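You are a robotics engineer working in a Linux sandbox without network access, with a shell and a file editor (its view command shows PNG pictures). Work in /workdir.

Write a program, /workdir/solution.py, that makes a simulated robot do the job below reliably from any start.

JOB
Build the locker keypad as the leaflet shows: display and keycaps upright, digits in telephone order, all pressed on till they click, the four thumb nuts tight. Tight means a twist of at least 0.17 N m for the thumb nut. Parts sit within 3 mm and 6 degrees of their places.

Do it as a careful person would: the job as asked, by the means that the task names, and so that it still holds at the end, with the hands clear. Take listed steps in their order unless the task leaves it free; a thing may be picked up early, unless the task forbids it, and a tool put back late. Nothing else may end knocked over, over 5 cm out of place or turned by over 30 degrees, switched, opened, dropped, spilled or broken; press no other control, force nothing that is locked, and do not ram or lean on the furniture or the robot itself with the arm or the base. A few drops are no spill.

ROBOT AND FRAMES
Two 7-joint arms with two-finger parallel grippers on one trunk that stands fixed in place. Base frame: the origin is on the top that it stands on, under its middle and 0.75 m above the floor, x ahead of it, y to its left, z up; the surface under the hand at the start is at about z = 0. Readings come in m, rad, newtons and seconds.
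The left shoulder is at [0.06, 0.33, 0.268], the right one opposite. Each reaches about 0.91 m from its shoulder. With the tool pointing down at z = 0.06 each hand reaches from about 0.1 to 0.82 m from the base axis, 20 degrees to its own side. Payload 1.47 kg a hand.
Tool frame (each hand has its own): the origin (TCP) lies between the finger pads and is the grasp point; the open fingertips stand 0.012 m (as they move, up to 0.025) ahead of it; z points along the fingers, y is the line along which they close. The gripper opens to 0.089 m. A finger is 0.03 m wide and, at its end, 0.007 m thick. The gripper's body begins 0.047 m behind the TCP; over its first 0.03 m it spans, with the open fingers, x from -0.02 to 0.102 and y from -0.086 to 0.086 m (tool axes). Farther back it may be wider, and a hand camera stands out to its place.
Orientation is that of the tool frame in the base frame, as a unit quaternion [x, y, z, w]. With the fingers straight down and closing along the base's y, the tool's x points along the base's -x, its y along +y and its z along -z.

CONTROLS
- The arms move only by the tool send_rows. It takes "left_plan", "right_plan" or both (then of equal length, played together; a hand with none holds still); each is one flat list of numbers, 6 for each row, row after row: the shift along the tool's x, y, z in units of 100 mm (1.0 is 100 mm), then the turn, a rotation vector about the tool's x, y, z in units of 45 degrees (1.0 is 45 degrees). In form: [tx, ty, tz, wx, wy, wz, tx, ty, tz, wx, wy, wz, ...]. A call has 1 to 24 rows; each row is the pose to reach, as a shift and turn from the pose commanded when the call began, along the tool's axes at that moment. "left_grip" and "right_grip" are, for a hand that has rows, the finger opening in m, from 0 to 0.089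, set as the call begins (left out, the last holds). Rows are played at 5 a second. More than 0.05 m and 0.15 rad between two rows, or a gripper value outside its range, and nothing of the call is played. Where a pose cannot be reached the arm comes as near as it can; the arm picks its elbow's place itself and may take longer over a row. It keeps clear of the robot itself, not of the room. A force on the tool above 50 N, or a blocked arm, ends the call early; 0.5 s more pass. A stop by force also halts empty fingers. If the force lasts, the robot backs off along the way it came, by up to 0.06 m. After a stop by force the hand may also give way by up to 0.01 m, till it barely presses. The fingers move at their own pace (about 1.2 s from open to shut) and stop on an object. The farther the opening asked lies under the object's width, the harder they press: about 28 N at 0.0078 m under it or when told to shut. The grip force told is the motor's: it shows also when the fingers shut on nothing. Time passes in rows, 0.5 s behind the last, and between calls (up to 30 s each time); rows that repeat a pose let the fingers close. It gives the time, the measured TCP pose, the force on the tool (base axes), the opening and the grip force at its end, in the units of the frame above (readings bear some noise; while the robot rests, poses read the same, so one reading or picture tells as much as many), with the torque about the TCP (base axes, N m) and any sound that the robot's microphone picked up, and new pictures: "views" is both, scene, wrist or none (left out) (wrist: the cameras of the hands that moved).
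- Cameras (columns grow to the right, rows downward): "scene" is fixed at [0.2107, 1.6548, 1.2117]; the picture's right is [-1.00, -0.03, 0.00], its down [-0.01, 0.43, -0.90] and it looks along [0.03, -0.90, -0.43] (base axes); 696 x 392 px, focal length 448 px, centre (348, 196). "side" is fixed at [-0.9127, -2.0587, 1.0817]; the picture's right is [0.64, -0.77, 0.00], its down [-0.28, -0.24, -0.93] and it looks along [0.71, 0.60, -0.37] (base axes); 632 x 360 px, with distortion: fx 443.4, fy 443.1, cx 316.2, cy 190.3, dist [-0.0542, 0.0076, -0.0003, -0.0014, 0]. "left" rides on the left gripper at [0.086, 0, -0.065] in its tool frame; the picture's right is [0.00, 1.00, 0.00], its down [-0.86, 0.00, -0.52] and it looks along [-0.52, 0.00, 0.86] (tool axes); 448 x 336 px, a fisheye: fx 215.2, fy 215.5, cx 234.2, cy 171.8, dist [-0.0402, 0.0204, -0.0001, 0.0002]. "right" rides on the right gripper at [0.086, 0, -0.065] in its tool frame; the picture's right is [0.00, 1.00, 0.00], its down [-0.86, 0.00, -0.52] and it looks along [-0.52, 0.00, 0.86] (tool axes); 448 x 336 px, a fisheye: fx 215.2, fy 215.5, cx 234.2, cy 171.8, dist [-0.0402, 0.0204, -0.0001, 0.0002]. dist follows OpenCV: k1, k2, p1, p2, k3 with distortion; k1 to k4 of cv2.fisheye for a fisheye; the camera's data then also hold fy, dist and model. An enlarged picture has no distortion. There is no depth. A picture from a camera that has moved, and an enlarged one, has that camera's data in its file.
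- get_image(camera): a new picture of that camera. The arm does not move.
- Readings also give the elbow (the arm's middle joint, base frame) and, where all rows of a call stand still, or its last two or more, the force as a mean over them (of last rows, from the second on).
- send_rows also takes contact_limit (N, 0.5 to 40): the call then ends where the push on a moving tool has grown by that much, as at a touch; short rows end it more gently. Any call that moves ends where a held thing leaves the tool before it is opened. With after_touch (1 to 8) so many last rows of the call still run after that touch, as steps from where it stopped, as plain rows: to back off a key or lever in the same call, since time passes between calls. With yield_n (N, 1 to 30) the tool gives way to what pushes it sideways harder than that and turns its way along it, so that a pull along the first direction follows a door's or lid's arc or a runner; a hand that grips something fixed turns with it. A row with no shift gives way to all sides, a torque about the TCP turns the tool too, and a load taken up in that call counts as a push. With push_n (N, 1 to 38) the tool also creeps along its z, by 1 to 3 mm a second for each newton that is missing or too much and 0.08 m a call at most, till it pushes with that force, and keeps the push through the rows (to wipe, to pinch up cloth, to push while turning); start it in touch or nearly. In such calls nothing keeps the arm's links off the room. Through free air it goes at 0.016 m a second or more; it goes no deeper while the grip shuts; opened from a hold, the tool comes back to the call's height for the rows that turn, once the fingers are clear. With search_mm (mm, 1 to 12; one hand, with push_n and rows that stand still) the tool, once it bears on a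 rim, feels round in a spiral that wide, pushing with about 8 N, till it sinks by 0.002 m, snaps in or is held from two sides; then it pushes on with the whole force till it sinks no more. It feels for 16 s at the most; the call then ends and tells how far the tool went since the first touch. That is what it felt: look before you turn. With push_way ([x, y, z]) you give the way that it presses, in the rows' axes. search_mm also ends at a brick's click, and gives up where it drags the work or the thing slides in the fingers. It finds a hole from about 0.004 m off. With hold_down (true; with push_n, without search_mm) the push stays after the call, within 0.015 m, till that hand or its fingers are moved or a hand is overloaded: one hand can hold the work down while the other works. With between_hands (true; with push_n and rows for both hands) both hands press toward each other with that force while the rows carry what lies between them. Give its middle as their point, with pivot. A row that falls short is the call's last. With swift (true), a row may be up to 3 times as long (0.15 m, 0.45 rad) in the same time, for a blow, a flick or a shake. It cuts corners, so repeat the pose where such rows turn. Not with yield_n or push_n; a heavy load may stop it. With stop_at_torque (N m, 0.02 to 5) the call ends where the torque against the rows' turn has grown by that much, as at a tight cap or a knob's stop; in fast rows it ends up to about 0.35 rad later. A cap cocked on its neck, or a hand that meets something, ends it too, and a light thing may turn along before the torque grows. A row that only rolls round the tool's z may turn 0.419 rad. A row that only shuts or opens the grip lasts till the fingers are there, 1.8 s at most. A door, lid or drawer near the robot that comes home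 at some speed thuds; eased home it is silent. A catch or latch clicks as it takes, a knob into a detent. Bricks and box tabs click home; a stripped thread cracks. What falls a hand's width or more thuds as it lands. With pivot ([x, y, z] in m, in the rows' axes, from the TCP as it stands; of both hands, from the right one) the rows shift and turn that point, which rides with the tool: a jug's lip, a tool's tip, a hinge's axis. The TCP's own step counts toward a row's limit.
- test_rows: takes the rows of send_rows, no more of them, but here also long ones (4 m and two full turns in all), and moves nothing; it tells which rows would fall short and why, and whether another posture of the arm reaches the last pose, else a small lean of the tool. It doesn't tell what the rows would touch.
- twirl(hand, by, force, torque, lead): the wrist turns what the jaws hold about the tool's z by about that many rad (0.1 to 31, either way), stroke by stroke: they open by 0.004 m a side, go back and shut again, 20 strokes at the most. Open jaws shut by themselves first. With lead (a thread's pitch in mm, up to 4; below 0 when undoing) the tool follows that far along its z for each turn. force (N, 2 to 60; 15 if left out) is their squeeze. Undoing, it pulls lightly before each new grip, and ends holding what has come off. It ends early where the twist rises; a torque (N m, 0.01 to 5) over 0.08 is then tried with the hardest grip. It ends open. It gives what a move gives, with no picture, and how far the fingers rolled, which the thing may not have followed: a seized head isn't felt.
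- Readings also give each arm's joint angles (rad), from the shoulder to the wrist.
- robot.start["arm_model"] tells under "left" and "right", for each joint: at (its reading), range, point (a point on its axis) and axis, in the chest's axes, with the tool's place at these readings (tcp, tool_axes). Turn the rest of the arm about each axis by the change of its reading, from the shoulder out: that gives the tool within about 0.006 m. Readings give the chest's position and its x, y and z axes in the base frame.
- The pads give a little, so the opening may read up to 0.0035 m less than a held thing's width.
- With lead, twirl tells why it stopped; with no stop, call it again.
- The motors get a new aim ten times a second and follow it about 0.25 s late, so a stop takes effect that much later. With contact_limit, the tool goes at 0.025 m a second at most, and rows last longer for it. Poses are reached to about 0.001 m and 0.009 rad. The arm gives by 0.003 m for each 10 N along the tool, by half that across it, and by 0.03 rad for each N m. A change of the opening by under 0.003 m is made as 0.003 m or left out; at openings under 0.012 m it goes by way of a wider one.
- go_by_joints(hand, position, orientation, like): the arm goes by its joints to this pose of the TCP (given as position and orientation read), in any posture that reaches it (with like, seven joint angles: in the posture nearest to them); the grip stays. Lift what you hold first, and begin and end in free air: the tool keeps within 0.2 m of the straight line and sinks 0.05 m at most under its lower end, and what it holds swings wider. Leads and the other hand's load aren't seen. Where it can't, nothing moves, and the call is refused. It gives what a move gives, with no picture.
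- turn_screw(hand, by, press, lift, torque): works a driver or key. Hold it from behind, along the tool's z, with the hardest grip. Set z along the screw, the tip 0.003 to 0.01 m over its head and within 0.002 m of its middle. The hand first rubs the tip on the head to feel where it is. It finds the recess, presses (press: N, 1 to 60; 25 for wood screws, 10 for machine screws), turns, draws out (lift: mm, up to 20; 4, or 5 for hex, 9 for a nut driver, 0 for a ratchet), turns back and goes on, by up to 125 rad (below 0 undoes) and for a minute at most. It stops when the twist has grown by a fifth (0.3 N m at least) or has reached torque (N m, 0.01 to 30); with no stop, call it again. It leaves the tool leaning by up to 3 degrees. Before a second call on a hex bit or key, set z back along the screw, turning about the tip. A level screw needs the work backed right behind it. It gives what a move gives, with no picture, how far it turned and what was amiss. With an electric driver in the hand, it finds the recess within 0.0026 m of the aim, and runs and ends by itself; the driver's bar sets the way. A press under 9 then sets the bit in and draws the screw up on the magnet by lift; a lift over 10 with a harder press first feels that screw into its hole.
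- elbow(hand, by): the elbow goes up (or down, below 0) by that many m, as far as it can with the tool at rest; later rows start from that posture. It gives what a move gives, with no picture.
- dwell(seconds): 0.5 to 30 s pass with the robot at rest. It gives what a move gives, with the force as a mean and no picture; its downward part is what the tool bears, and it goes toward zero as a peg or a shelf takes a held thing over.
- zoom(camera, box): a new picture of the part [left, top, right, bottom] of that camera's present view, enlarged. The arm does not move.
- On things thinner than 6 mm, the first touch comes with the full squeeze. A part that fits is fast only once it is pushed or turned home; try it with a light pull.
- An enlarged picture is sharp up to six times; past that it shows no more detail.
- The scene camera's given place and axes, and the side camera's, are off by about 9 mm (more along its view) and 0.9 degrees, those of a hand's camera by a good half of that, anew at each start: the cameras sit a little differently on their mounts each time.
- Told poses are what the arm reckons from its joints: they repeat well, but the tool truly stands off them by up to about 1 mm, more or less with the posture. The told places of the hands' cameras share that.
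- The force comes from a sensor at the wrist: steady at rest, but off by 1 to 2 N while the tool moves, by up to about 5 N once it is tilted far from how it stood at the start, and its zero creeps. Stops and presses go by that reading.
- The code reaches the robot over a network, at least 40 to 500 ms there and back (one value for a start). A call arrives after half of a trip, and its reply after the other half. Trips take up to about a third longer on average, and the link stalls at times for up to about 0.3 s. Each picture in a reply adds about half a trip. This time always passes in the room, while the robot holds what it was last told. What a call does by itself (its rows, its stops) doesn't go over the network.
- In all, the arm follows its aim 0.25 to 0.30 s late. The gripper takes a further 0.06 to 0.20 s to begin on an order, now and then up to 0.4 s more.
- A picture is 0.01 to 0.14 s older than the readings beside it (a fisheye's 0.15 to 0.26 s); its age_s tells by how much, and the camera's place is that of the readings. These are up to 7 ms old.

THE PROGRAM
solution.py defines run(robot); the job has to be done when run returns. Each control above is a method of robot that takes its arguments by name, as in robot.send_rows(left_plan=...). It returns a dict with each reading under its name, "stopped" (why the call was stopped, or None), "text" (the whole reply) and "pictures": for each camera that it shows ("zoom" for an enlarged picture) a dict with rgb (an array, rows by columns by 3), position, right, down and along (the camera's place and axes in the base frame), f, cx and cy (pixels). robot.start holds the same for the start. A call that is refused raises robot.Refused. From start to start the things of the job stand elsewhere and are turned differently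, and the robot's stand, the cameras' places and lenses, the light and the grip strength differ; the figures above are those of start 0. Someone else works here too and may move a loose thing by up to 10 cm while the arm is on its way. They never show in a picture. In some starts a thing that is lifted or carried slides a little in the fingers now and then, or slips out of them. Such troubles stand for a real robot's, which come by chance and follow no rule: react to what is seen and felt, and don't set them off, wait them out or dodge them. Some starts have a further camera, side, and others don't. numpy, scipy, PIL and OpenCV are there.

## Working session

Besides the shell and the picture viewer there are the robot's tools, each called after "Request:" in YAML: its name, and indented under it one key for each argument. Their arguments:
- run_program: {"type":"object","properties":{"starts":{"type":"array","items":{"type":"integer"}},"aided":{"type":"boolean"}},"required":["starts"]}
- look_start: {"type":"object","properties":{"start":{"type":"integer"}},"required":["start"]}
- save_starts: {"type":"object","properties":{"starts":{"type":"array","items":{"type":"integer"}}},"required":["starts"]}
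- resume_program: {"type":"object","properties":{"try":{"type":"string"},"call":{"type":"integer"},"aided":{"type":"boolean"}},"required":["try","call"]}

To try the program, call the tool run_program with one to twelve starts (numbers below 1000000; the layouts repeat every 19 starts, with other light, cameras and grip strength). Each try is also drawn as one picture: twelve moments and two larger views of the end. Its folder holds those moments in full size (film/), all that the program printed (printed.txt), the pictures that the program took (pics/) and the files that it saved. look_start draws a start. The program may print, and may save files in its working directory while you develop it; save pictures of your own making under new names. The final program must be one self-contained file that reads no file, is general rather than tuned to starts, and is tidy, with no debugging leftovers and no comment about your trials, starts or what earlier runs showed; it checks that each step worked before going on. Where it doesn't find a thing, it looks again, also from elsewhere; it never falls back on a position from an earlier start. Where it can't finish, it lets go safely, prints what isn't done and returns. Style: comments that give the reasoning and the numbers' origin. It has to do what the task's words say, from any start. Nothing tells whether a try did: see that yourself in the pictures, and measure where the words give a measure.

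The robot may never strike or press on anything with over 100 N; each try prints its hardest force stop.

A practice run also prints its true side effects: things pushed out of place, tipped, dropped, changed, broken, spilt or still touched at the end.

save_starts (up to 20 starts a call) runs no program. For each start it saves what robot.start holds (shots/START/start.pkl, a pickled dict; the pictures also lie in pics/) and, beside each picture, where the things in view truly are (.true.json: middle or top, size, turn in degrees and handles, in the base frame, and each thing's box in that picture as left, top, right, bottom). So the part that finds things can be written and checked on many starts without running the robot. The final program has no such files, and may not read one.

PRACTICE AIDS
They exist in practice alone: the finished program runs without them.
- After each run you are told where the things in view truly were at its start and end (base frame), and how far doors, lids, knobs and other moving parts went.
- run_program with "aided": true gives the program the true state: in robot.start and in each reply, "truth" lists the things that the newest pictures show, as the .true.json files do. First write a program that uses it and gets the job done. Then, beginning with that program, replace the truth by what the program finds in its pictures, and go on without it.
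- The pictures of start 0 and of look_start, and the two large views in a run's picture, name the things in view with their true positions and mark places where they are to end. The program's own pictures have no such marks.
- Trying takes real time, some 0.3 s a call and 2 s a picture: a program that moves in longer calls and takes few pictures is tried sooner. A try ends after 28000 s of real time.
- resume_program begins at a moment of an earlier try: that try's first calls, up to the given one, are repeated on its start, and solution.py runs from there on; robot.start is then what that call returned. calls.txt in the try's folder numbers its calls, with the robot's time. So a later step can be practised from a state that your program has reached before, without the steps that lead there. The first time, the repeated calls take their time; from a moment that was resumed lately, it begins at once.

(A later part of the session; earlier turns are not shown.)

```bash
cd /workdir; for s in 38 45 52 3 9; do echo "== $s"; grep -n 'TROUBLE' runs/034_start$s/log.txt | cut -c1-130 | head -8; done; awk '/===== thumb/{c++} c==1' runs/034_start3/log.txt | head -50 | sed 's/np.float64//g' | cut -c1-180
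```

```text
== 38
16:[74 108 258] TROUBLE the circuit board is not where it was 
249:[465 823 1776] TROUBLE the thumb nut could not be gripped so that it fits 
325:[629 1011 2059] TROUBLE the thumb nut could not be gripped so that it fits 
401:[793 1200 2339] TROUBLE the thumb nut could not be gripped so that it fits 
476:[956 1386 2682] TROUBLE the thumb nut could not be gripped so that it fits 
551:[1119 1573 3025] TROUBLE the thumb nut could not be gripped so that it fits 
583:[1195 1660 3171] TROUBLE the left arm was stopped in row 7 (left hand): the held thing left the tool; the commanded pose is no
655:[1353 1838 3498] TROUBLE the left arm was stopped in row 6 (left hand): the held thing left the tool; the commanded pose is no
== 45
20:[81 146 329] TROUBLE the keypad is not where it was 
150:[336 556 1102] TROUBLE the thumb nut could not be gripped so that it fits 
226:[501 810 1537] TROUBLE the thumb nut could not be gripped so that it fits 
267:[593 947 1740] TROUBLE the thumb nut is not where it was 
343:[756 1191 2085] TROUBLE the thumb nut could not be gripped so that it fits 
355:[792 1253 2161] TROUBLE the left arm was stopped in row 5 (left hand): the held thing left the tool; the commanded pose is now
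377:[850 1395 2369] TROUBLE the left arm was stopped in row 3 (left hand): the held thing left the tool; the commanded pose is now
440:[989 1610 2728] TROUBLE the left arm was stopped in row 7 (left hand): the held thing left the tool; the commanded pose is now
== 52
43:[109 227 554] TROUBLE the circuit board would not go home 
173:[363 586 1232] TROUBLE the thumb nut could not be gripped so that it fits 
248:[527 806 1590] TROUBLE the thumb nut could not be gripped so that it fits 
324:[691 1032 1932] TROUBLE the thumb nut could not be gripped so that it fits 
399:[854 1252 2214] TROUBLE the thumb nut could not be gripped so that it fits 
474:[1017 1474 2568] TROUBLE the thumb nut could not be gripped so that it fits 
549:[1180 1689 2946] TROUBLE the thumb nut could not be gripped so that it fits 
624:[1343 1910 3321] TROUBLE the thumb nut could not be gripped so that it fits 
== 3
132:[293 436 887] TROUBLE the thumb nut could not be gripped so that it fits 
210:[460 673 1313] TROUBLE the thumb nut could not be gripped so that it fits 
287:[625 903 1664] TROUBLE the thumb nut could not be gripped so that it fits 
364:[790 1130 2005] TROUBLE the thumb nut could not be gripped so that it fits 
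443:[960 1369 2310] TROUBLE the thumb nut could not be gripped so that it fits 
520:[1125 1594 2684] TROUBLE the thumb nut could not be gripped so that it fits 
598:[1291 1830 3093] TROUBLE the thumb nut could not be gripped so that it fits 
== 9
35:[114 191 402] TROUBLE the left arm was stopped in row 7 (left hand): the held thing left the tool; the commanded pose is now th
43:[151 257 547] TROUBLE no loose display is to be seen 
52:[184 327 691] TROUBLE no loose display is to be seen 
62:[225 426 885] TROUBLE the display is not where it was 
69:[257 499 1048] TROUBLE no loose display is to be seen 
77:[289 568 1187] TROUBLE no loose display is to be seen 
86:[318 641 1333] TROUBLE the display is not where it was 
[153 245 546] ===== thumb nut left (265.55 512.27 16.00 | yaw 12.58 lean 0.00 0.00)
[159 253 563] examine thumb nut (267.83 511.81 21.19 | yaw 4.99 lean 6.24 -0.66) 0.76 2
[159 253 563]    way up [(2.25), (0.67)] [(0.85), (0.63)]
[159 253 563] stud (137, 66) left [ -2.88 137.12]
[159 253 566] grips [(0.1), (0.1), (0.1), (0.2), (0.3), (0.3), (0.4), (0.4)]
[161 258 572] grip (267.83 511.86 41.90 | yaw 116.57 lean -0.00 0.00) lean 0 hold (0.0 0.0 20.6 | p 0.0 r 0.0) 0.04 strain 0
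[162 258 574] last look (267.88 511.68 21.36 | yaw 5.07 lean -0.00 -0.00) 0.86
[165 263 581] gripped 0.0248 [ 0.14 -0.43  0.12]
[167 266 588] hold (0.1 0.0 20.7 | p 0.0 r 0.0) -> (1.3 -0.6 19.4 | p -5.0 r -0.2) 0.84
[167 266 588]    way up [(2.18), (0.59)] [(0.97), (0.62)]
[169 269 594] set down (431.33 489.62 41.46 | yaw -90.00 lean 175.00 -0.00) lean 5 part (430.76 489.27 22.02 | yaw 9.99 lean 0.01 -0.23) drop 0
[179 282 616] examine thumb nut (431.03 487.35 21.77 | yaw -1.09 lean 7.13 0.28) 0.83 2
[179 282 616]    way up [(2.29), (1.24)] [(0.93), (0.74)]
[179 282 616] stud (137, 66) left [ -2.88 137.12]
[179 282 616] grips [(0.1), (0.1), (0.1), (0.2), (0.2), (0.3), (0.3), (0.4)]
[181 285 620] grip (431.04 487.40 42.44 | yaw -80.54 lean -0.00 0.00) lean 0 hold (0.0 0.0 20.6 | p 0.0 r 0.0) 0.0396 strain 0
[182 285 621] last look (430.99 486.99 21.80 | yaw -1.14 lean 0.00 -0.00) 0.86
[185 291 628] gripped 0.0248 [-0.48 -0.32  0.17]
[187 293 634] hold (-0.5 0.0 20.8 | p 0.0 r 0.0) -> (0.9 -0.4 19.7 | p -5.3 r -0.2) 0.9
[187 293 634]    way up [(2.16), (0.55)] [(0.93), (0.57)]
[189 296 638] set down (431.13 490.07 41.75 | yaw -90.00 lean 175.00 -0.00) lean 5 part (430.76 489.27 22.04 | yaw 9.99 lean 0.26 -0.22) drop 0
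[199 308 657] examine thumb nut (431.25 487.84 21.68 | yaw -1.86 lean 6.48 0.19) 0.84 2
[199 308 657]    way up [(2.28), (1.15)] [(0.94), (0.69)]
[199 308 658] stud (137, 66) left [ -2.88 137.12]
[199 308 658] grips [(0.1), (0.1), (0.1), (0.2), (0.2), (0.3), (0.3), (0.4)]
[201 312 661] grip (431.25 487.92 42.29 | yaw 90.00 lean -0.00 0.00) lean 0 hold (0.0 0.0 20.6 | p 0.0 r 0.0) 0.04 strain 0
[202 312 663] last look (431.26 487.57 21.67 | yaw -1.82 lean 0.00 -0.00) 0.86
[205 317 670] gripped 0.024 [ 0.02 -0.25  0.1 ]
[207 319 677] hold (0.0 0.0 20.7 | p 0.0 r 0.0) -> (1.4 0.1 19.3 | p -5.7 r -0.0) 0.86
[207 319 677]    way up [(2.02), (0.67)] [(0.86), (0.68)]
[209 322 683] set down (430.68 489.52 41.47 | yaw -90.00 lean 175.00 -0.00) lean 5 part (430.76 489.27 22.07 | yaw 10.00 lean 0.71 -0.01) drop 0
[219 335 710] examine thumb nut (430.91 487.43 21.84 | yaw -2.27 lean 7.29 0.32) 0.8 2
[219 335 710]    way up [(2.25), (1.18)] [(0.89), (0.7)]
[219 335 710] stud (137, 66) left [ -2.88 137.12]
[219 335 711] grips [(0.1), (0.1), (0.1), (0.2), (0.2), (0.3), (0.3), (0.4)]
[221 338 715] grip (430.92 487.48 42.51 | yaw -75.96 lean 0.00 -0.00) lean 0 hold (0.0 0.0 20.6 | p 0.0 r 0.0) 0.04 strain 0
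[222 338 717] last look (430.86 487.08 21.76 | yaw -2.25 lean 0.00 -0.00) 0.92
[225 344 724] gripped 0.0248 [-0.63 -0.01  0.21]
[227 346 730] hold (-0.6 0.0 20.8 | p 0.0 r 0.0) -> (0.1 -0.1 20.1 | p -4.7 r -0.1) 0.81
[227 346 730]    way up [(2.22), (0.5)] [(0.97), (0.52)]
[229 348 734] set down (430.91 490.94 42.06 | yaw -90.00 lean 175.00 -0.00) lean 5 part (430.76 489.27 22.03 | yaw 9.99 lean -0.27 -0.13) drop 0
[239 361 757] examine thumb nut (431.01 488.11 21.45 | yaw -0.87 lean 6.15 -1.63) 0.86 2
[239 361 757]    way up [(2.26), (1.23)] [(0.92), (0.75)]
[239 361 757] stud (137, 66) left [ -2.88 137.12]
[239 361 757] grips [(0.1), (0.1), (0.1), (0.2), (0.2), (0.3), (0.3), (0.4)]
[241 364 760] grip (431.02 488.19 42.02 | yaw 0.00 lean 0.00 0.00) lean 0 hold (0.0 0.0 20.6 | p 0.0 r 0.0) 0.04 strain 0
[242 364 762] last look (430.96 487.81 21.49 | yaw -1.02 lean 0.00 -0.00) 0.82
[245 370 768] gripped 0.0248 [ 0.45  0.17 -0.71]
[247 372 774] hold (0.5 0.0 19.9 | p 0.0 r 0.0) -> (1.5 -0.3 18.6 | p -5.1 r 0.1) 0.9
[247 372 774]    way up [(2.08), (0.61)] [(0.93), (0.62)]
```

```bash
cd /workdir; show(){ sed -n "$2p" runs/034_start$1/log.txt | sed 's/np.float64//g' | grep -v '^roll\|way up\|find big' | cut -c1-${3:-170}; echo ----; }; show 9 25,66; show 38 578,584; show 38 651,656; show 45 350,356; show 45 372,378; show 45 436,441; for s in 42 50 2 34 1 54 8; do echo "== $s"; grep -n 'TROUBLE\|DOUBT\|AGAIN\|unwind\|HEARD' runs/034_start$s/log.txt | cut -c1-110 | head -14; done
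```

```text
[95 159 348] ===== display left (514.83 479.08 16.00 | yaw 151.15 lean 0.00 0.00)
[104 174 370] examine display (514.85 478.30 20.48 | yaw 151.01 lean -0.27 -0.27) 0.91 2
[104 174 370]    read display 0.63 (514.85 478.30 20.48 | yaw -28.99 lean -0.27 -0.27)
[104 174 370]    again display 0.63 1.0 (514.84 478.30 20.60 | yaw -28.98 lean -0.22 -0.17)
[104 174 372] grips [(0.4), (1.1), (1.4), (1.5), (2.1), (2.2), (7.8), (7.8)]
[106 179 378] grip (514.86 478.33 42.30 | yaw 61.02 lean 157.36 -87.17) lean 0 hold (0.0 0.0 21.7 | p 0.0 r 0.0) 0.056 strain 0
[107 179 380] last look (514.97 478.42 20.53 | yaw -28.98 lean -0.10 -0.02) 1.0
[110 185 388] gripped 0.04 [ 0.28 -0.09  0.07]
[112 188 396] hold (0.3 0.0 21.8 | p 0.0 r 0.0) -> (-0.3 0.7 22.1 | p 0.0 r -0.3) 0.99
[112 188 396]    in hand display 0.66
[114 191 402] TROUBLE the left arm was stopped in row 7 (left hand): the held thing left the tool; the commanded pose is now the measured one 
Looking anew, as the left arm was stopped in row 7 (left hand): the held thing left the tool; the commanded pose is now the measured one.
[145 240 513] search keypad None 0.5
[151 257 547] search keypad None 0.5
[151 257 547] survey (200.48 80.05 12.00 | yaw 0.16 lean 0.02 0.00) [('f', [369.0, 316.0]), ('k', [542.0, -382.0]), ('k', [228.0, -326.0]), ('k', [176.0, -366.0]), ('k', 
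[151 257 547] TROUBLE no loose display is to be seen 
Looking anew, as no loose display is to be seen.
[156 274 573]    elbow
[178 311 658] search keypad None 0.5
[184 327 691] search keypad None 0.5
[184 327 691] survey (200.48 80.05 12.00 | yaw 0.16 lean 0.02 0.00) [('f', [369.0, 316.0]), ('k', [167.0, 27.0]), ('k', [542.0, -382.0]), ('k', [228.0, -324.0]), ('k', [1
[184 327 691] TROUBLE no loose display is to be seen 
Looking anew, as no loose display is to be seen.
[210 393 831] search keypad None 0.5
[216 408 860] search keypad (491.60 36.56 56.42 | yaw -0.00 lean -0.23 36.68) 0.502668900596425
[216 408 860] survey (200.48 80.05 12.00 | yaw 0.16 lean 0.02 0.00) [('f', [361.0, 80.0]), ('t', [330.0, 306.0]), ('k', [388.0, 295.0]), ('k', [388.0, 317.0]), ('k', [310
[216 408 860] ===== display left (491.60 36.56 56.42 | yaw -0.00 lean -0.23 36.68)
[222 422 879] examine display (497.62 36.94 27.07 | yaw 0.13 lean 1.83 -5.26) 0.36 2
[225 426 885] examine display (500.15 37.72 37.56 | yaw 2.22 lean 4.24 -16.79) 0.36 3
[225 426 885] TROUBLE the display is not where it was 
Looking anew, as the display is not where it was.
[251 484 1017] search keypad None 0.5
----
[1188 1651 3159] stud (-137, -66) left [-14.47 155.53]
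[1188 1651 3159] grips [(0.1), (0.1), (0.1), (0.2), (0.2), (0.3), (0.4), (0.4)]
[1190 1654 3162] grip (449.98 391.03 42.18 | yaw 45.00 lean -0.00 -0.00) lean 0 hold (0.0 0.0 20.6 | p 0.0 r 0.0) 0.0399 strain 0
[1191 1654 3163] last look (449.79 391.38 21.56 | yaw 4.13 lean -0.00 -0.00) 0.88
[1194 1658 3169] gripped 0.0243 [ 0.12  0.22 -0.59]
[1195 1660 3171] TROUBLE the left arm was stopped in row 7 (left hand): the held thing left the tool; the commanded pose is now the measured one 
Looking anew, as the left arm was stopped in row 7 (left hand): the held thing left the tool; the commanded pose is now the measured one.
----
[1346 1829 3485] grips [(0.1), (0.1), (0.2), (0.2), (0.3), (0.3), (0.4), (0.4)]
[1348 1832 3488] grip (449.66 390.20 42.16 | yaw 56.31 lean 0.00 0.00) lean 0 hold (0.0 0.0 20.6 | p 0.0 r 0.0) 0.0399 strain 0
[1349 1832 3489] last look (449.53 390.45 21.33 | yaw 8.30 lean -0.01 -0.00) 0.88
[1352 1836 3495] gripped 0.0243 [-0.29  0.12  0.15]
[1353 1838 3498] TROUBLE the left arm was stopped in row 6 (left hand): the held thing left the tool; the commanded pose is now the measured one 
Looking anew, as the left arm was stopped in row 6 (left hand): the held thing left the tool; the commanded pose is now the measured one.
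----
[785 1237 2145] stud (137, 66) left [-13. 137.]
[785 1237 2146] grips [(9.8), (9.9), (9.9), (10.1), (11.6), (12.1), (12.5), (13.2)]
[787 1245 2151] grip (184.46 351.55 31.94 | yaw 171.95 lean -21.02 -148.52) lean 30 hold (3.0 0.0 26.1 | p -30.0 r 0.0) 0.0392 strain 0
[788 1245 2153] last look (174.26 353.48 9.63 | yaw 11.95 lean 0.00 -0.01) 0.7
[791 1252 2159] gripped 0.0245 [-0.21 -0.41 -0.29]
[792 1253 2161] TROUBLE the left arm was stopped in row 5 (left hand): the held thing left the tool; the commanded pose is now the measured one 
Looking anew, as the left arm was stopped in row 5 (left hand): the held thing left the tool; the commanded pose is now the measured one.
----
[843 1357 2306] stud (137, 66) left [-13. 137.]
[843 1357 2332] grips [(21.4), (21.5), (21.6), (22.2), (22.2), (22.2), (22.3), (22.4)]
[845 1387 2358] grip (409.95 166.42 40.32 | yaw 99.64 lean 118.30 20.10) lean 60 hold (-11.0 -0.0 26.1 | p -120.0 r 0.0) 0.0396 strain 0
[846 1387 2360] last look (412.70 149.39 17.68 | yaw 58.30 lean -157.46 -87.18) 0.73
[849 1393 2367] gripped 0.0238 [-0.57  0.1   1.27]
[850 1395 2369] TROUBLE the left arm was stopped in row 3 (left hand): the held thing left the tool; the commanded pose is now the measured one 
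Looking anew, as the left arm was stopped in row 3 (left hand): the held thing left the tool; the commanded pose is now the measured one.
----
[982 1598 2711] grips [(0.1), (0.1), (0.1), (0.2), (0.4), (1.3), (1.3), (1.5)]
[984 1602 2715] grip (329.22 129.83 42.61 | yaw -126.87 lean -0.00 0.00) lean 0 hold (0.0 0.0 20.6 | p 0.0 r 0.0) 0.04 strain 0
[985 1602 2717] last look (329.03 130.19 21.80 | yaw 8.38 lean -0.00 -0.00) 0.8
[988 1608 2724] gripped 0.0248 [-0.27 -0.44  0.97]
[989 1610 2728] TROUBLE the left arm was stopped in row 7 (left hand): the held thing left the tool; the commanded pose is now the measured one 
Looking anew, as the left arm was stopped in row 7 (left hand): the held thing left the tool; the commanded pose is now the measured one.
----
== 42
220:[428 625 1418] TROUBLE the thumb nut could not be gripped so that it fits 
== 50
47:[126 236 463] AGAIN
57:[137 257 516] AGAIN
67:[148 278 568] AGAIN
68:[149 280 575] TROUBLE the display would not go home 
188:[388 683 1299] TROUBLE the thumb nut could not be gripped so that it fits 
323:[623 1151 2070] TROUBLE the thumb nut could not be gripped so that it fits 
400:[787 1424 2461] TROUBLE the thumb nut could not be gripped so that it fits 
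475:[950 1692 2897] TROUBLE the thumb nut could not be gripped so that it fits 
518:[1047 1851 3145] TROUBLE the left arm was stopped in row 5 (left hand): the held thing left the tool; the 
593:[1212 2115 3574] TROUBLE the thumb nut could not be gripped so that it fits 
669:[1376 2378 3974] TROUBLE the thumb nut could not be gripped so that it fits 
== 2
82:[189 270 627] TROUBLE the thumb nut is not rightly in the fingers 
159:[355 477 1018] TROUBLE the thumb nut could not be gripped so that it fits 
234:[518 672 1397] TROUBLE the thumb nut could not be gripped so that it fits 
== 34
179:[304 599 1436] TROUBLE the thumb nut is not rightly in the fingers 
== 1
91:[203 288 622] TROUBLE the thumb nut is not rightly in the fingers 
== 54
73:[169 266 593] TROUBLE the left arm was stopped in row 6 (left hand): the held thing left the tool; the comm
151:[336 514 1052] TROUBLE the thumb nut could not be gripped so that it fits 
228:[501 727 1439] TROUBLE the thumb nut could not be gripped so that it fits 
306:[667 945 1769] TROUBLE the thumb nut could not be gripped so that it fits 
385:[832 1157 2076] TROUBLE the thumb nut could not be gripped so that it fits 
461:[996 1375 2373] TROUBLE the thumb nut could not be gripped so that it fits 
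536:[1159 1580 2735] TROUBLE the thumb nut could not be gripped so that it fits 
== 8
229:[422 686 1514] TROUBLE the thumb nut could not be gripped so that it fits 
250:[474 751 1619] TROUBLE the thumb nut is not where it was 
325:[637 941 1926] TROUBLE the thumb nut could not be gripped so that it fits 
400:[800 1139 2185] TROUBLE the thumb nut could not be gripped so that it fits 
475:[963 1330 2511] TROUBLE the thumb nut could not be gripped so that it fits 
552:[1126 1519 2859] TROUBLE the thumb nut could not be gripped so that it fits 
627:[1289 1709 3199] TROUBLE the thumb nut could not be gripped so that it fits 
```

```bash
cd /workdir; show(){ sed -n "$2p" runs/034_start$1/log.txt | sed 's/np.float64//g' | grep -v '^roll\|way up' | cut -c1-${3:-150}; echo ----; }; show 9 54,58; show 38 7,16; show 45 8,21; show 52 8,44;  show 50 30,68
```

```text
[204 357 746] find big keypad (361.37 80.08 10.16 | yaw 0.22 lean -0.01 0.00) 0.63
[204 357 748] find big front plate (361.33 80.07 28.09 | yaw -0.08 lean -0.00 0.00) 0.67
[210 393 831] search keypad None 0.5
[216 408 860] search keypad (491.60 36.56 56.42 | yaw -0.00 lean -0.23 36.68) 0.502668900596425
[216 408 860] survey (200.48 80.05 12.00 | yaw 0.16 lean 0.02 0.00) [('f', [361.0, 80.0]), ('t', [330.0, 306.0]), ('k', [388.0, 295.0]), ('k', [388.0,
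----
[65 82 197] find big housing (339.76 -9.84 10.72 | yaw 172.59 lean -0.00 0.00) 0.78
[65 82 201] find big circuit board (360.42 -211.18 12.92 | yaw -0.04 lean -0.00 0.00) 0.7
[65 82 205] find big front plate (369.70 214.81 21.72 | yaw 0.14 lean -0.00 -0.00) 0.85
[65 82 220] survey (201.13 -20.68 12.00 | yaw 0.13 lean 0.01 0.00) [('c', [361.0, -211.0]), ('f', [370.0, 215.0]), ('d', [541.0, 369.0]), ('k', [228.0
[65 82 220] ===== circuit board right (360.66 -211.37 13.88 | yaw -0.13 lean -0.04 0.05)
[71 105 250] big (360.53 -211.18 13.97 | yaw -0.12 lean -0.06 -0.05) 0.98
[71 105 251] grips [(1.3), (1.5), (2.0), (3.4)]
[73 108 255] grip (356.53 -211.14 40.66 | yaw 89.88 lean 179.94 -0.38) lean 0 hold (-0.0 -4.0 26.7 | p 0.0 r 0.0) 0.0324 strain 0
[74 108 258] last look (360.72 -211.14 14.00 | yaw -0.14 lean -0.06 -0.02) 0.31
[74 108 258] TROUBLE the circuit board is not where it was 
----
[63 103 224] find big circuit board (360.22 -211.18 12.20 | yaw 0.05 lean -0.00 0.00) 0.67
[63 103 229] find big front plate (369.21 214.99 22.72 | yaw -0.12 lean -0.00 -0.00) 0.84
[63 103 257] survey (200.10 -20.61 12.00 | yaw 0.02 lean -0.00 -0.00) [('c', [361.0, -211.0]), ('f', [369.0, 215.0]), ('d', [404.0, 376.0]), ('k', [18
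[63 103 257] ===== circuit board right (360.65 -211.22 13.46 | yaw -0.01 lean 0.02 -0.01)
[69 129 291] big (360.99 -210.98 14.12 | yaw -0.03 lean 0.00 -0.10) 0.91
[69 129 292] grips [(1.3), (1.5), (1.8), (3.2)]
[71 133 296] grip (356.94 -210.98 40.80 | yaw 179.97 lean 0.10 179.90) lean 0 hold (4.0 -0.0 26.7 | p 0.0 r 0.0) 0.0324 strain 0
[72 133 300] last look (361.04 -210.92 14.13 | yaw -0.02 lean -0.02 -0.12) 0.95
[75 140 308] gripped 0.0158 [ 0.09 -0.09 -0.1 ]
[77 142 315] hold (4.1 -0.0 26.6 | p 0.0 r 0.0) -> (3.8 0.9 26.6 | p 0.5 r 0.0) 0.94
[80 146 326] hold (3.8 0.9 26.6 | p 0.5 r 0.0) -> (4.4 1.0 26.8 | p 0.4 r 0.1) 0.93
[81 146 329] keypad (358.34 -20.37 11.17 | yaw -0.26 lean -0.30 -0.23) 0.0
[81 146 329] TROUBLE the keypad is not where it was 
Looking anew, as the keypad is not where it was.
----
[64 100 223] find big housing (362.06 -20.32 9.53 | yaw 0.06 lean -0.00 0.00) 0.75
[64 100 231] find big circuit board (359.78 -210.98 12.74 | yaw -0.04 lean -0.00 -0.00) 0.71
[64 100 237] find big front plate (369.31 215.74 22.49 | yaw 0.00 lean -0.00 -0.00) 0.84
[64 100 260] survey (200.31 -19.90 12.00 | yaw 0.05 lean 0.02 0.00) [('c', [360.0, -211.0]), ('f', [369.0, 216.0]), ('d', [384.0, 433.0]), ('k', [181.
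[64 100 260] ===== circuit board right (360.26 -211.05 13.88 | yaw -0.03 lean -0.04 -0.07)
[70 125 293] big (360.38 -211.22 14.19 | yaw -0.07 lean 0.05 -0.06) 0.97
[70 125 293] grips [(1.3), (1.5), (1.8), (3.2)]
[72 129 298] grip (356.35 -211.21 40.87 | yaw 179.93 lean 0.23 179.94) lean 0 hold (4.0 -0.0 26.7 | p 0.0 r 0.0) 0.0325 strain 0
[73 129 300] last look (360.48 -211.11 14.14 | yaw -0.04 lean 0.03 -0.05) 0.97
[76 135 308] gripped 0.016 [-0.14 -1.   -0.02]
[78 137 315] hold (3.9 -0.0 26.7 | p 0.0 r 0.0) -> (3.4 0.9 26.9 | p 0.5 r -0.6) 0.97
[81 140 323] hold (3.4 0.9 26.9 | p 0.5 r -0.6) -> (3.6 1.4 27.0 | p 0.6 r -0.5) 0.97
[82 140 326] keypad (352.82 -13.73 11.40 | yaw 0.04 lean -0.28 -0.15) 0.82
[84 145 334]    rel (-0.26 -0.19 17.98 | yaw 0.11 lean -0.19 -0.00) [0.0, 0.0, -1.5] 0
[85 147 339]    rel (0.39 0.41 13.87 | yaw 0.11 lean -0.19 0.11) [0.2, 0.0, -1.4] 0
[86 165 383]    rel (3.59 0.41 13.78 | yaw -0.00 lean 0.04 -0.12) [0.9, 0.5, 4.0] 0
[87 165 386] hold (3.6 1.4 27.0 | p 0.6 r -0.5) -> (3.6 1.2 26.7 | p 0.9 r -0.2) 0.95
[87 165 386]    rel (3.65 0.63 14.03 | yaw 0.02 lean 0.36 0.26) [0.9, 0.5, 4.0] 0
[87 165 386] AGAIN
[91 170 399] hold (3.6 1.2 26.7 | p 0.9 r -0.2) -> (3.4 1.0 26.6 | p 1.0 r -0.3) 0.95
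[92 170 402] keypad (352.22 -21.80 12.09 | yaw 0.28 lean -0.00 -0.00) 0.88
[95 175 413]    rel (-0.04 -0.43 18.26 | yaw -0.09 lean -0.10 0.04) [0.1, 0.0, -1.5] 0
[96 178 419]    rel (-0.14 0.18 12.53 | yaw 0.02 lean -0.10 0.50) [0.1, -0.2, -0.4] 0
[97 195 465]    rel (1.36 -2.09 12.07 | yaw -0.09 lean -0.22 -0.19) [1.0, -0.6, 7.1] 0
[98 195 468] hold (3.4 1.0 26.6 | p 1.0 r -0.3) -> (3.4 1.0 26.5 | p 2.5 r 0.4) 0.98
[98 195 468]    rel (1.38 -2.04 12.20 | yaw -0.20 lean 0.53 1.31) [1.0, -0.6, 7.1] 0
[98 195 468] AGAIN
[102 200 480] hold (3.4 1.0 26.5 | p 2.5 r 0.4) -> (3.5 0.8 26.4 | p 2.4 r 0.4) 0.98
[103 200 483] keypad (352.62 -14.10 12.01 | yaw 0.25 lean 0.00 -0.00) 0.78
[105 204 490]    rel (-0.48 -0.31 18.13 | yaw 0.02 lean -0.25 0.27) [0.0, 0.4, -1.6] 0
[106 206 495]    rel (-0.03 0.10 14.24 | yaw 0.03 lean -0.03 0.15) [0.3, 0.4, -0.3] 0
[107 224 544]    rel (-1.67 -9.08 12.21 | yaw 0.15 lean 0.20 0.38) [2.8, -1.7, 7.4] 0
[108 224 546] hold (3.5 0.8 26.4 | p 2.4 r 0.4) -> (3.2 0.9 26.3 | p 3.1 r 0.3) 0.97
[108 224 546]    rel (-1.98 -9.17 12.32 | yaw -0.03 lean 0.11 1.00) [2.8, -1.7, 7.4] 0
[108 224 546] AGAIN
[109 227 554] TROUBLE the circuit board would not go home 
Looking anew, as the circuit board would not go home.
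----
[104 193 368]    read display 0.69 (511.98 644.03 17.48 | yaw -153.72 lean -11.39 0.55)
[104 193 368]    again display 0.69 1.0 (512.09 643.96 17.92 | yaw -153.72 lean -11.29 0.30)
[104 193 370] grips [(1.3), (2.1), (2.2), (2.4), (3.0), (3.2), (8.3), (8.5)]
[106 198 379] grip (510.45 647.36 39.29 | yaw 115.82 lean 153.01 74.04) lean 10 hold (0.0 0.0 21.7 | p 0.0 r 0.0) 0.0561 strain 0
[107 198 381] last look (512.10 643.96 17.84 | yaw -153.71 lean -11.25 0.29) 1.0
[110 205 391] gripped 0.0407 [-0.57  0.53 -0.41]
[112 208 399] hold (-0.6 0.0 21.3 | p 0.0 r 0.0) -> (-0.4 0.4 21.1 | p 0.2 r -3.1) 1.0
[112 208 399]    in hand display 0.68
[116 217 419] hold (-0.4 0.4 21.1 | p 0.2 r -3.1) -> (-0.6 -0.3 21.2 | p 0.2 r -4.1) 1.0
[118 217 425] keypad (361.75 180.19 11.57 | yaw 0.07 lean 0.03 0.01) 0.93
[118 217 425]    board (-0.11 0.02 -0.03 | yaw -0.02 lean -0.00 0.00) 0.96
[123 227 440]    rel (-0.06 0.07 12.43 | yaw -0.00 lean 0.02 -0.21) [-0.2, 0.6, -0.5] 0
[124 231 448]    rel (0.75 -0.14 0.93 | yaw -0.00 lean 0.02 -0.21) [-0.4, 0.6, 0.3] 0
[124 231 448]    rel (0.75 -0.14 0.93 | yaw -0.00 lean 0.02 -0.21) [-0.4, 0.6, 0.3] 0
[124 231 448]    rel (0.75 -0.14 0.93 | yaw -0.00 lean 0.02 -0.21) [-0.4, 0.6, 0.3] 0
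[125 234 456]    rel (0.81 -0.25 0.62 | yaw 0.16 lean 0.02 -0.37) [-10.1, 2.7, 22.4] 0
[126 236 463]    rel (0.93 -0.25 0.41 | yaw -0.00 lean 0.02 -0.70) [-14.4, 4.1, 30.8] 0
[126 236 463] AGAIN
[130 241 475] hold (-0.6 -0.3 21.2 | p 0.2 r -4.1) -> (-0.5 -0.5 21.4 | p 0.3 r -4.1) 1.0
[132 241 481] keypad (361.87 180.43 11.82 | yaw 0.17 lean -0.00 -0.01) 0.93
[132 241 481]    board (-0.02 0.15 -0.02 | yaw 0.01 lean -0.00 0.00) 0.91
[134 248 491]    rel (-0.07 0.02 13.45 | yaw 0.20 lean 0.09 -0.04) [-0.2, 0.4, -0.3] 0
[135 252 500]    rel (0.05 0.20 0.65 | yaw 0.20 lean 0.09 -0.04) [-0.7, 0.5, 0.9] 0
[135 252 500]    rel (0.05 0.20 0.65 | yaw 0.20 lean 0.09 -0.04) [-0.7, 0.5, 0.9] 0
[135 252 500]    rel (0.05 0.20 0.65 | yaw 0.20 lean 0.09 -0.04) [-0.7, 0.5, 0.9] 0
[136 254 508]    rel (0.40 -0.13 0.44 | yaw 0.28 lean 0.01 -0.45) [-11.6, 4.9, 23.2] 0
[137 257 516]    rel (0.53 -0.10 0.33 | yaw 0.28 lean 0.09 -0.53) [-14.2, 6.1, 29.3] 0
[137 257 516] AGAIN
[141 262 530] hold (-0.5 -0.5 21.4 | p 0.3 r -4.1) -> (-0.6 -0.5 21.1 | p 0.3 r -3.9) 1.0
[143 262 536] keypad (361.83 180.28 11.85 | yaw 0.20 lean -0.00 -0.01) 0.93
[143 262 537]    board (-0.07 0.06 -0.02 | yaw 0.05 lean -0.00 0.00) 0.96
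[145 269 544]    rel (0.08 0.20 13.13 | yaw 0.04 lean -0.04 -0.09) [-0.3, 0.5, -0.1] 0
[146 272 551]    rel (0.10 -0.21 0.83 | yaw 0.04 lean -0.04 -0.09) [0.0, 0.6, 0.5] 0
[146 272 551]    rel (0.10 -0.21 0.83 | yaw 0.04 lean -0.04 -0.09) [0.0, 0.6, 0.5] 0
[146 272 551]    rel (0.10 -0.21 0.83 | yaw 0.04 lean -0.04 -0.09) [0.0, 0.6, 0.5] 0
[147 275 559]    rel (0.85 -0.55 0.62 | yaw 0.12 lean -0.12 -0.50) [-8.2, 3.4, 21.5] 0
[148 278 568]    rel (1.04 -0.52 0.41 | yaw 0.12 lean -0.04 -0.74) [-11.0, 4.6, 27.6] 0
[148 278 568] AGAIN
[149 280 575] TROUBLE the display would not go home 
----
```

```bash
cd /workdir; cat mont.py; ls runs/034_start52/o*keypad* | head -4; ls runs/034_start45/o*keypad* | head -3;  for s in 38 42 45 52 54 2 3 8 34 1 50; do echo "== $s"; awk '/===== display/{c=1} /===== front/{c=0} c' runs/034_start$s/log.txt | grep 'hold (\|rel' | sed 's/np.float64//g' | tail -6 | awk 'NR==1||NR==6' | cut -c1-130; done; grep -A3 'TROUBLE the circuit board is not' runs/034_start38/log.txt | cut -c1-120; grep 'survey' runs/034_start38/log.txt | head -2 | cut -c1-140;  grep 'circuit board' runs/034_start38/log.txt | head -8
```

```text
import sys,cv2,numpy as np
def mont(files,out,cols=3,rot=False,scale=1.0):
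    ims=[cv2.imread(f) if isinstance(f,str) else f for f in files]
    if rot: ims=[cv2.rotate(i,cv2.ROTATE_180) for i in ims]
    if scale!=1: ims=[cv2.resize(i,None,fx=scale,fy=scale,interpolation=cv2.INTER_AREA if scale<1 else cv2.INTER_CUBIC) for i in ims]
    h=max(i.shape[0] for i in ims);w=max(i.shape[1] for i in ims)
    rows=(len(ims)+cols-1)//cols
    M=np.zeros((rows*h,cols*w,3),np.uint8)
    for k,i in enumerate(ims):
        M[k//cols*h:k//cols*h+i.shape[0],k%cols*w:k%cols*w+i.shape[1]]=i
        if isinstance(files[k],str): cv2.putText(M,files[k].split('/')[-1][:-4],(k%cols*w+2,k//cols*h+12),0,0.4,(0,255,255),1)
    cv2.imwrite(out,M)
if __name__=='__main__':
    mont(sys.argv[5:],sys.argv[1],int(sys.argv[2]),int(sys.argv[3]),float(sys.argv[4]))
runs/034_start52/o014_keypad.jpg
runs/034_start52/o017_keypad.jpg
runs/034_start52/o020_keypad.jpg
runs/034_start52/o035_keypad.jpg
runs/034_start45/o014_keypad.jpg
runs/034_start45/o028_keypad.jpg
runs/034_start45/o029_keypad.jpg
== 38
[151 223 496] hold (0.2 -0.1 24.5 | p -0.1 r 0.1) -> (-0.7 -0.3 24.7 | p 0.0 r -0.1) 1.0
[157 233 523]    rel (-0.42 1.07 -0.89 | yaw 0.12 lean 0.21 -0.08) [-6.6, 7.9, 22.8] 1
== 42
[111 162 390] hold (-0.1 -0.1 25.1 | p 0.1 r -0.3) -> (-0.3 0.0 25.0 | p 0.2 r -0.4) 1.0
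[120 175 420]    rel (0.83 -0.84 -0.58 | yaw -0.05 lean 0.20 0.35) [-7.4, 3.3, 20.8] 1
== 45
[158 285 614] hold (-0.0 0.3 21.5 | p -0.1 r -0.3) -> (-0.0 -0.7 21.4 | p 0.1 r -0.3) 1.0
[164 297 639]    rel (0.10 -0.82 -1.20 | yaw 0.10 lean -0.12 0.14) [-9.3, 8.1, 20.4] 1
== 52
[186 346 778] hold (-0.1 1.0 21.8 | p -0.2 r 1.4) -> (-0.6 0.5 21.5 | p 0.0 r 1.8) 1.0
[192 357 801]    rel (0.35 0.10 -0.78 | yaw 0.01 lean 0.31 0.23) [-7.9, 6.3, 21.4] 1
== 54
[121 187 431]    rel (-0.20 -0.01 12.59 | yaw -0.10 lean 0.15 0.32) [0.0, 0.5, -0.4] 0
[124 195 450]    rel (1.48 -0.24 -1.01 | yaw -0.10 lean 0.15 0.32) [-11.0, 4.2, 29.0] 1
== 2
[140 204 477] hold (0.5 -0.6 24.4 | p -0.0 r 0.0) -> (0.5 -0.6 24.5 | p 0.1 r 0.2) 1.0
[146 214 502]    rel (0.70 -0.67 -0.75 | yaw 0.27 lean -0.42 0.12) [-6.9, 5.1, 21.1] 1
== 3
[115 188 417] hold (0.1 0.1 24.6 | p 0.3 r 0.2) -> (0.7 0.1 24.2 | p 0.5 r 0.2) 1.0
[121 199 446]    rel (1.65 -0.51 -0.34 | yaw 0.39 lean 0.12 0.26) [-7.9, 4.3, 22.7] 1
== 8
[113 164 393] hold (-0.4 -0.3 22.3 | p 0.3 r 0.1) -> (-1.3 -0.3 22.3 | p 0.2 r 0.1) 1.0
[121 176 420]    rel (-0.85 0.75 -0.31 | yaw 0.03 lean -0.15 -0.18) [-7.2, 5.4, 22.9] 1
== 34
[115 169 397]    rel (-0.55 0.01 13.36 | yaw 0.25 lean 0.17 0.12) [0.1, -0.4, -0.4] 0
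[118 177 416]    rel (1.37 -1.12 -0.74 | yaw 0.25 lean 0.01 0.12) [-11.5, 10.2, 31.0] 1
== 1
[116 172 392]    rel (-0.04 -0.19 12.18 | yaw 0.19 lean 0.07 -0.21) [-0.4, -0.3, -0.4] 0
[119 180 411]    rel (1.51 -0.83 -1.72 | yaw 0.27 lean -0.25 0.12) [-13.1, 3.3, 31.6] 1
== 50
[196 370 726] hold (-0.5 0.3 22.7 | p 0.5 r -0.3) -> (-0.3 0.7 22.6 | p 0.7 r -0.5) 1.0
[205 386 757]    rel (0.02 -0.06 -0.85 | yaw 0.16 lean 0.20 0.30) [-7.2, 0.9, 20.1] 1
[74 108 258] TROUBLE the circuit board is not where it was 
Looking anew, as the circuit board is not where it was.
[81 119 274]    elbow
[97 131 304] find big keypad (373.21 219.96 8.91 | yaw 0.22 lean -0.00 -0.00) 0.22
[65 82 220] survey (201.13 -20.68 12.00 | yaw 0.13 lean 0.01 0.00) [('c', [361.0, -211.0]), ('f', [370.0, 215.0]), ('d', [541.0, 369.0]), ('
[97 131 321] survey (201.13 -20.68 12.00 | yaw 0.13 lean 0.01 0.00) [('c', [390.0, -211.0]), ('f', [370.0, 215.0]), ('d', [541.0, 369.0]), (
[46 52 120] find big circuit board (364.62 -217.47 11.97 | yaw 0.07 lean -0.00 0.00) 0.69
[65 82 201] find big circuit board (360.42 -211.18 12.92 | yaw -0.04 lean -0.00 0.00) 0.7
[65 82 220] ===== circuit board right (360.66 -211.37 13.88 | yaw -0.13 lean -0.04 0.05)
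[74 108 258] TROUBLE the circuit board is not where it was 
Looking anew, as the circuit board is not where it was.
[97 131 308] find big circuit board (390.06 -211.35 13.19 | yaw -0.74 lean -0.00 0.01) 0.69
[97 131 321] ===== circuit board right (390.44 -211.27 14.12 | yaw -0.77 lean -0.07 0.10)
```

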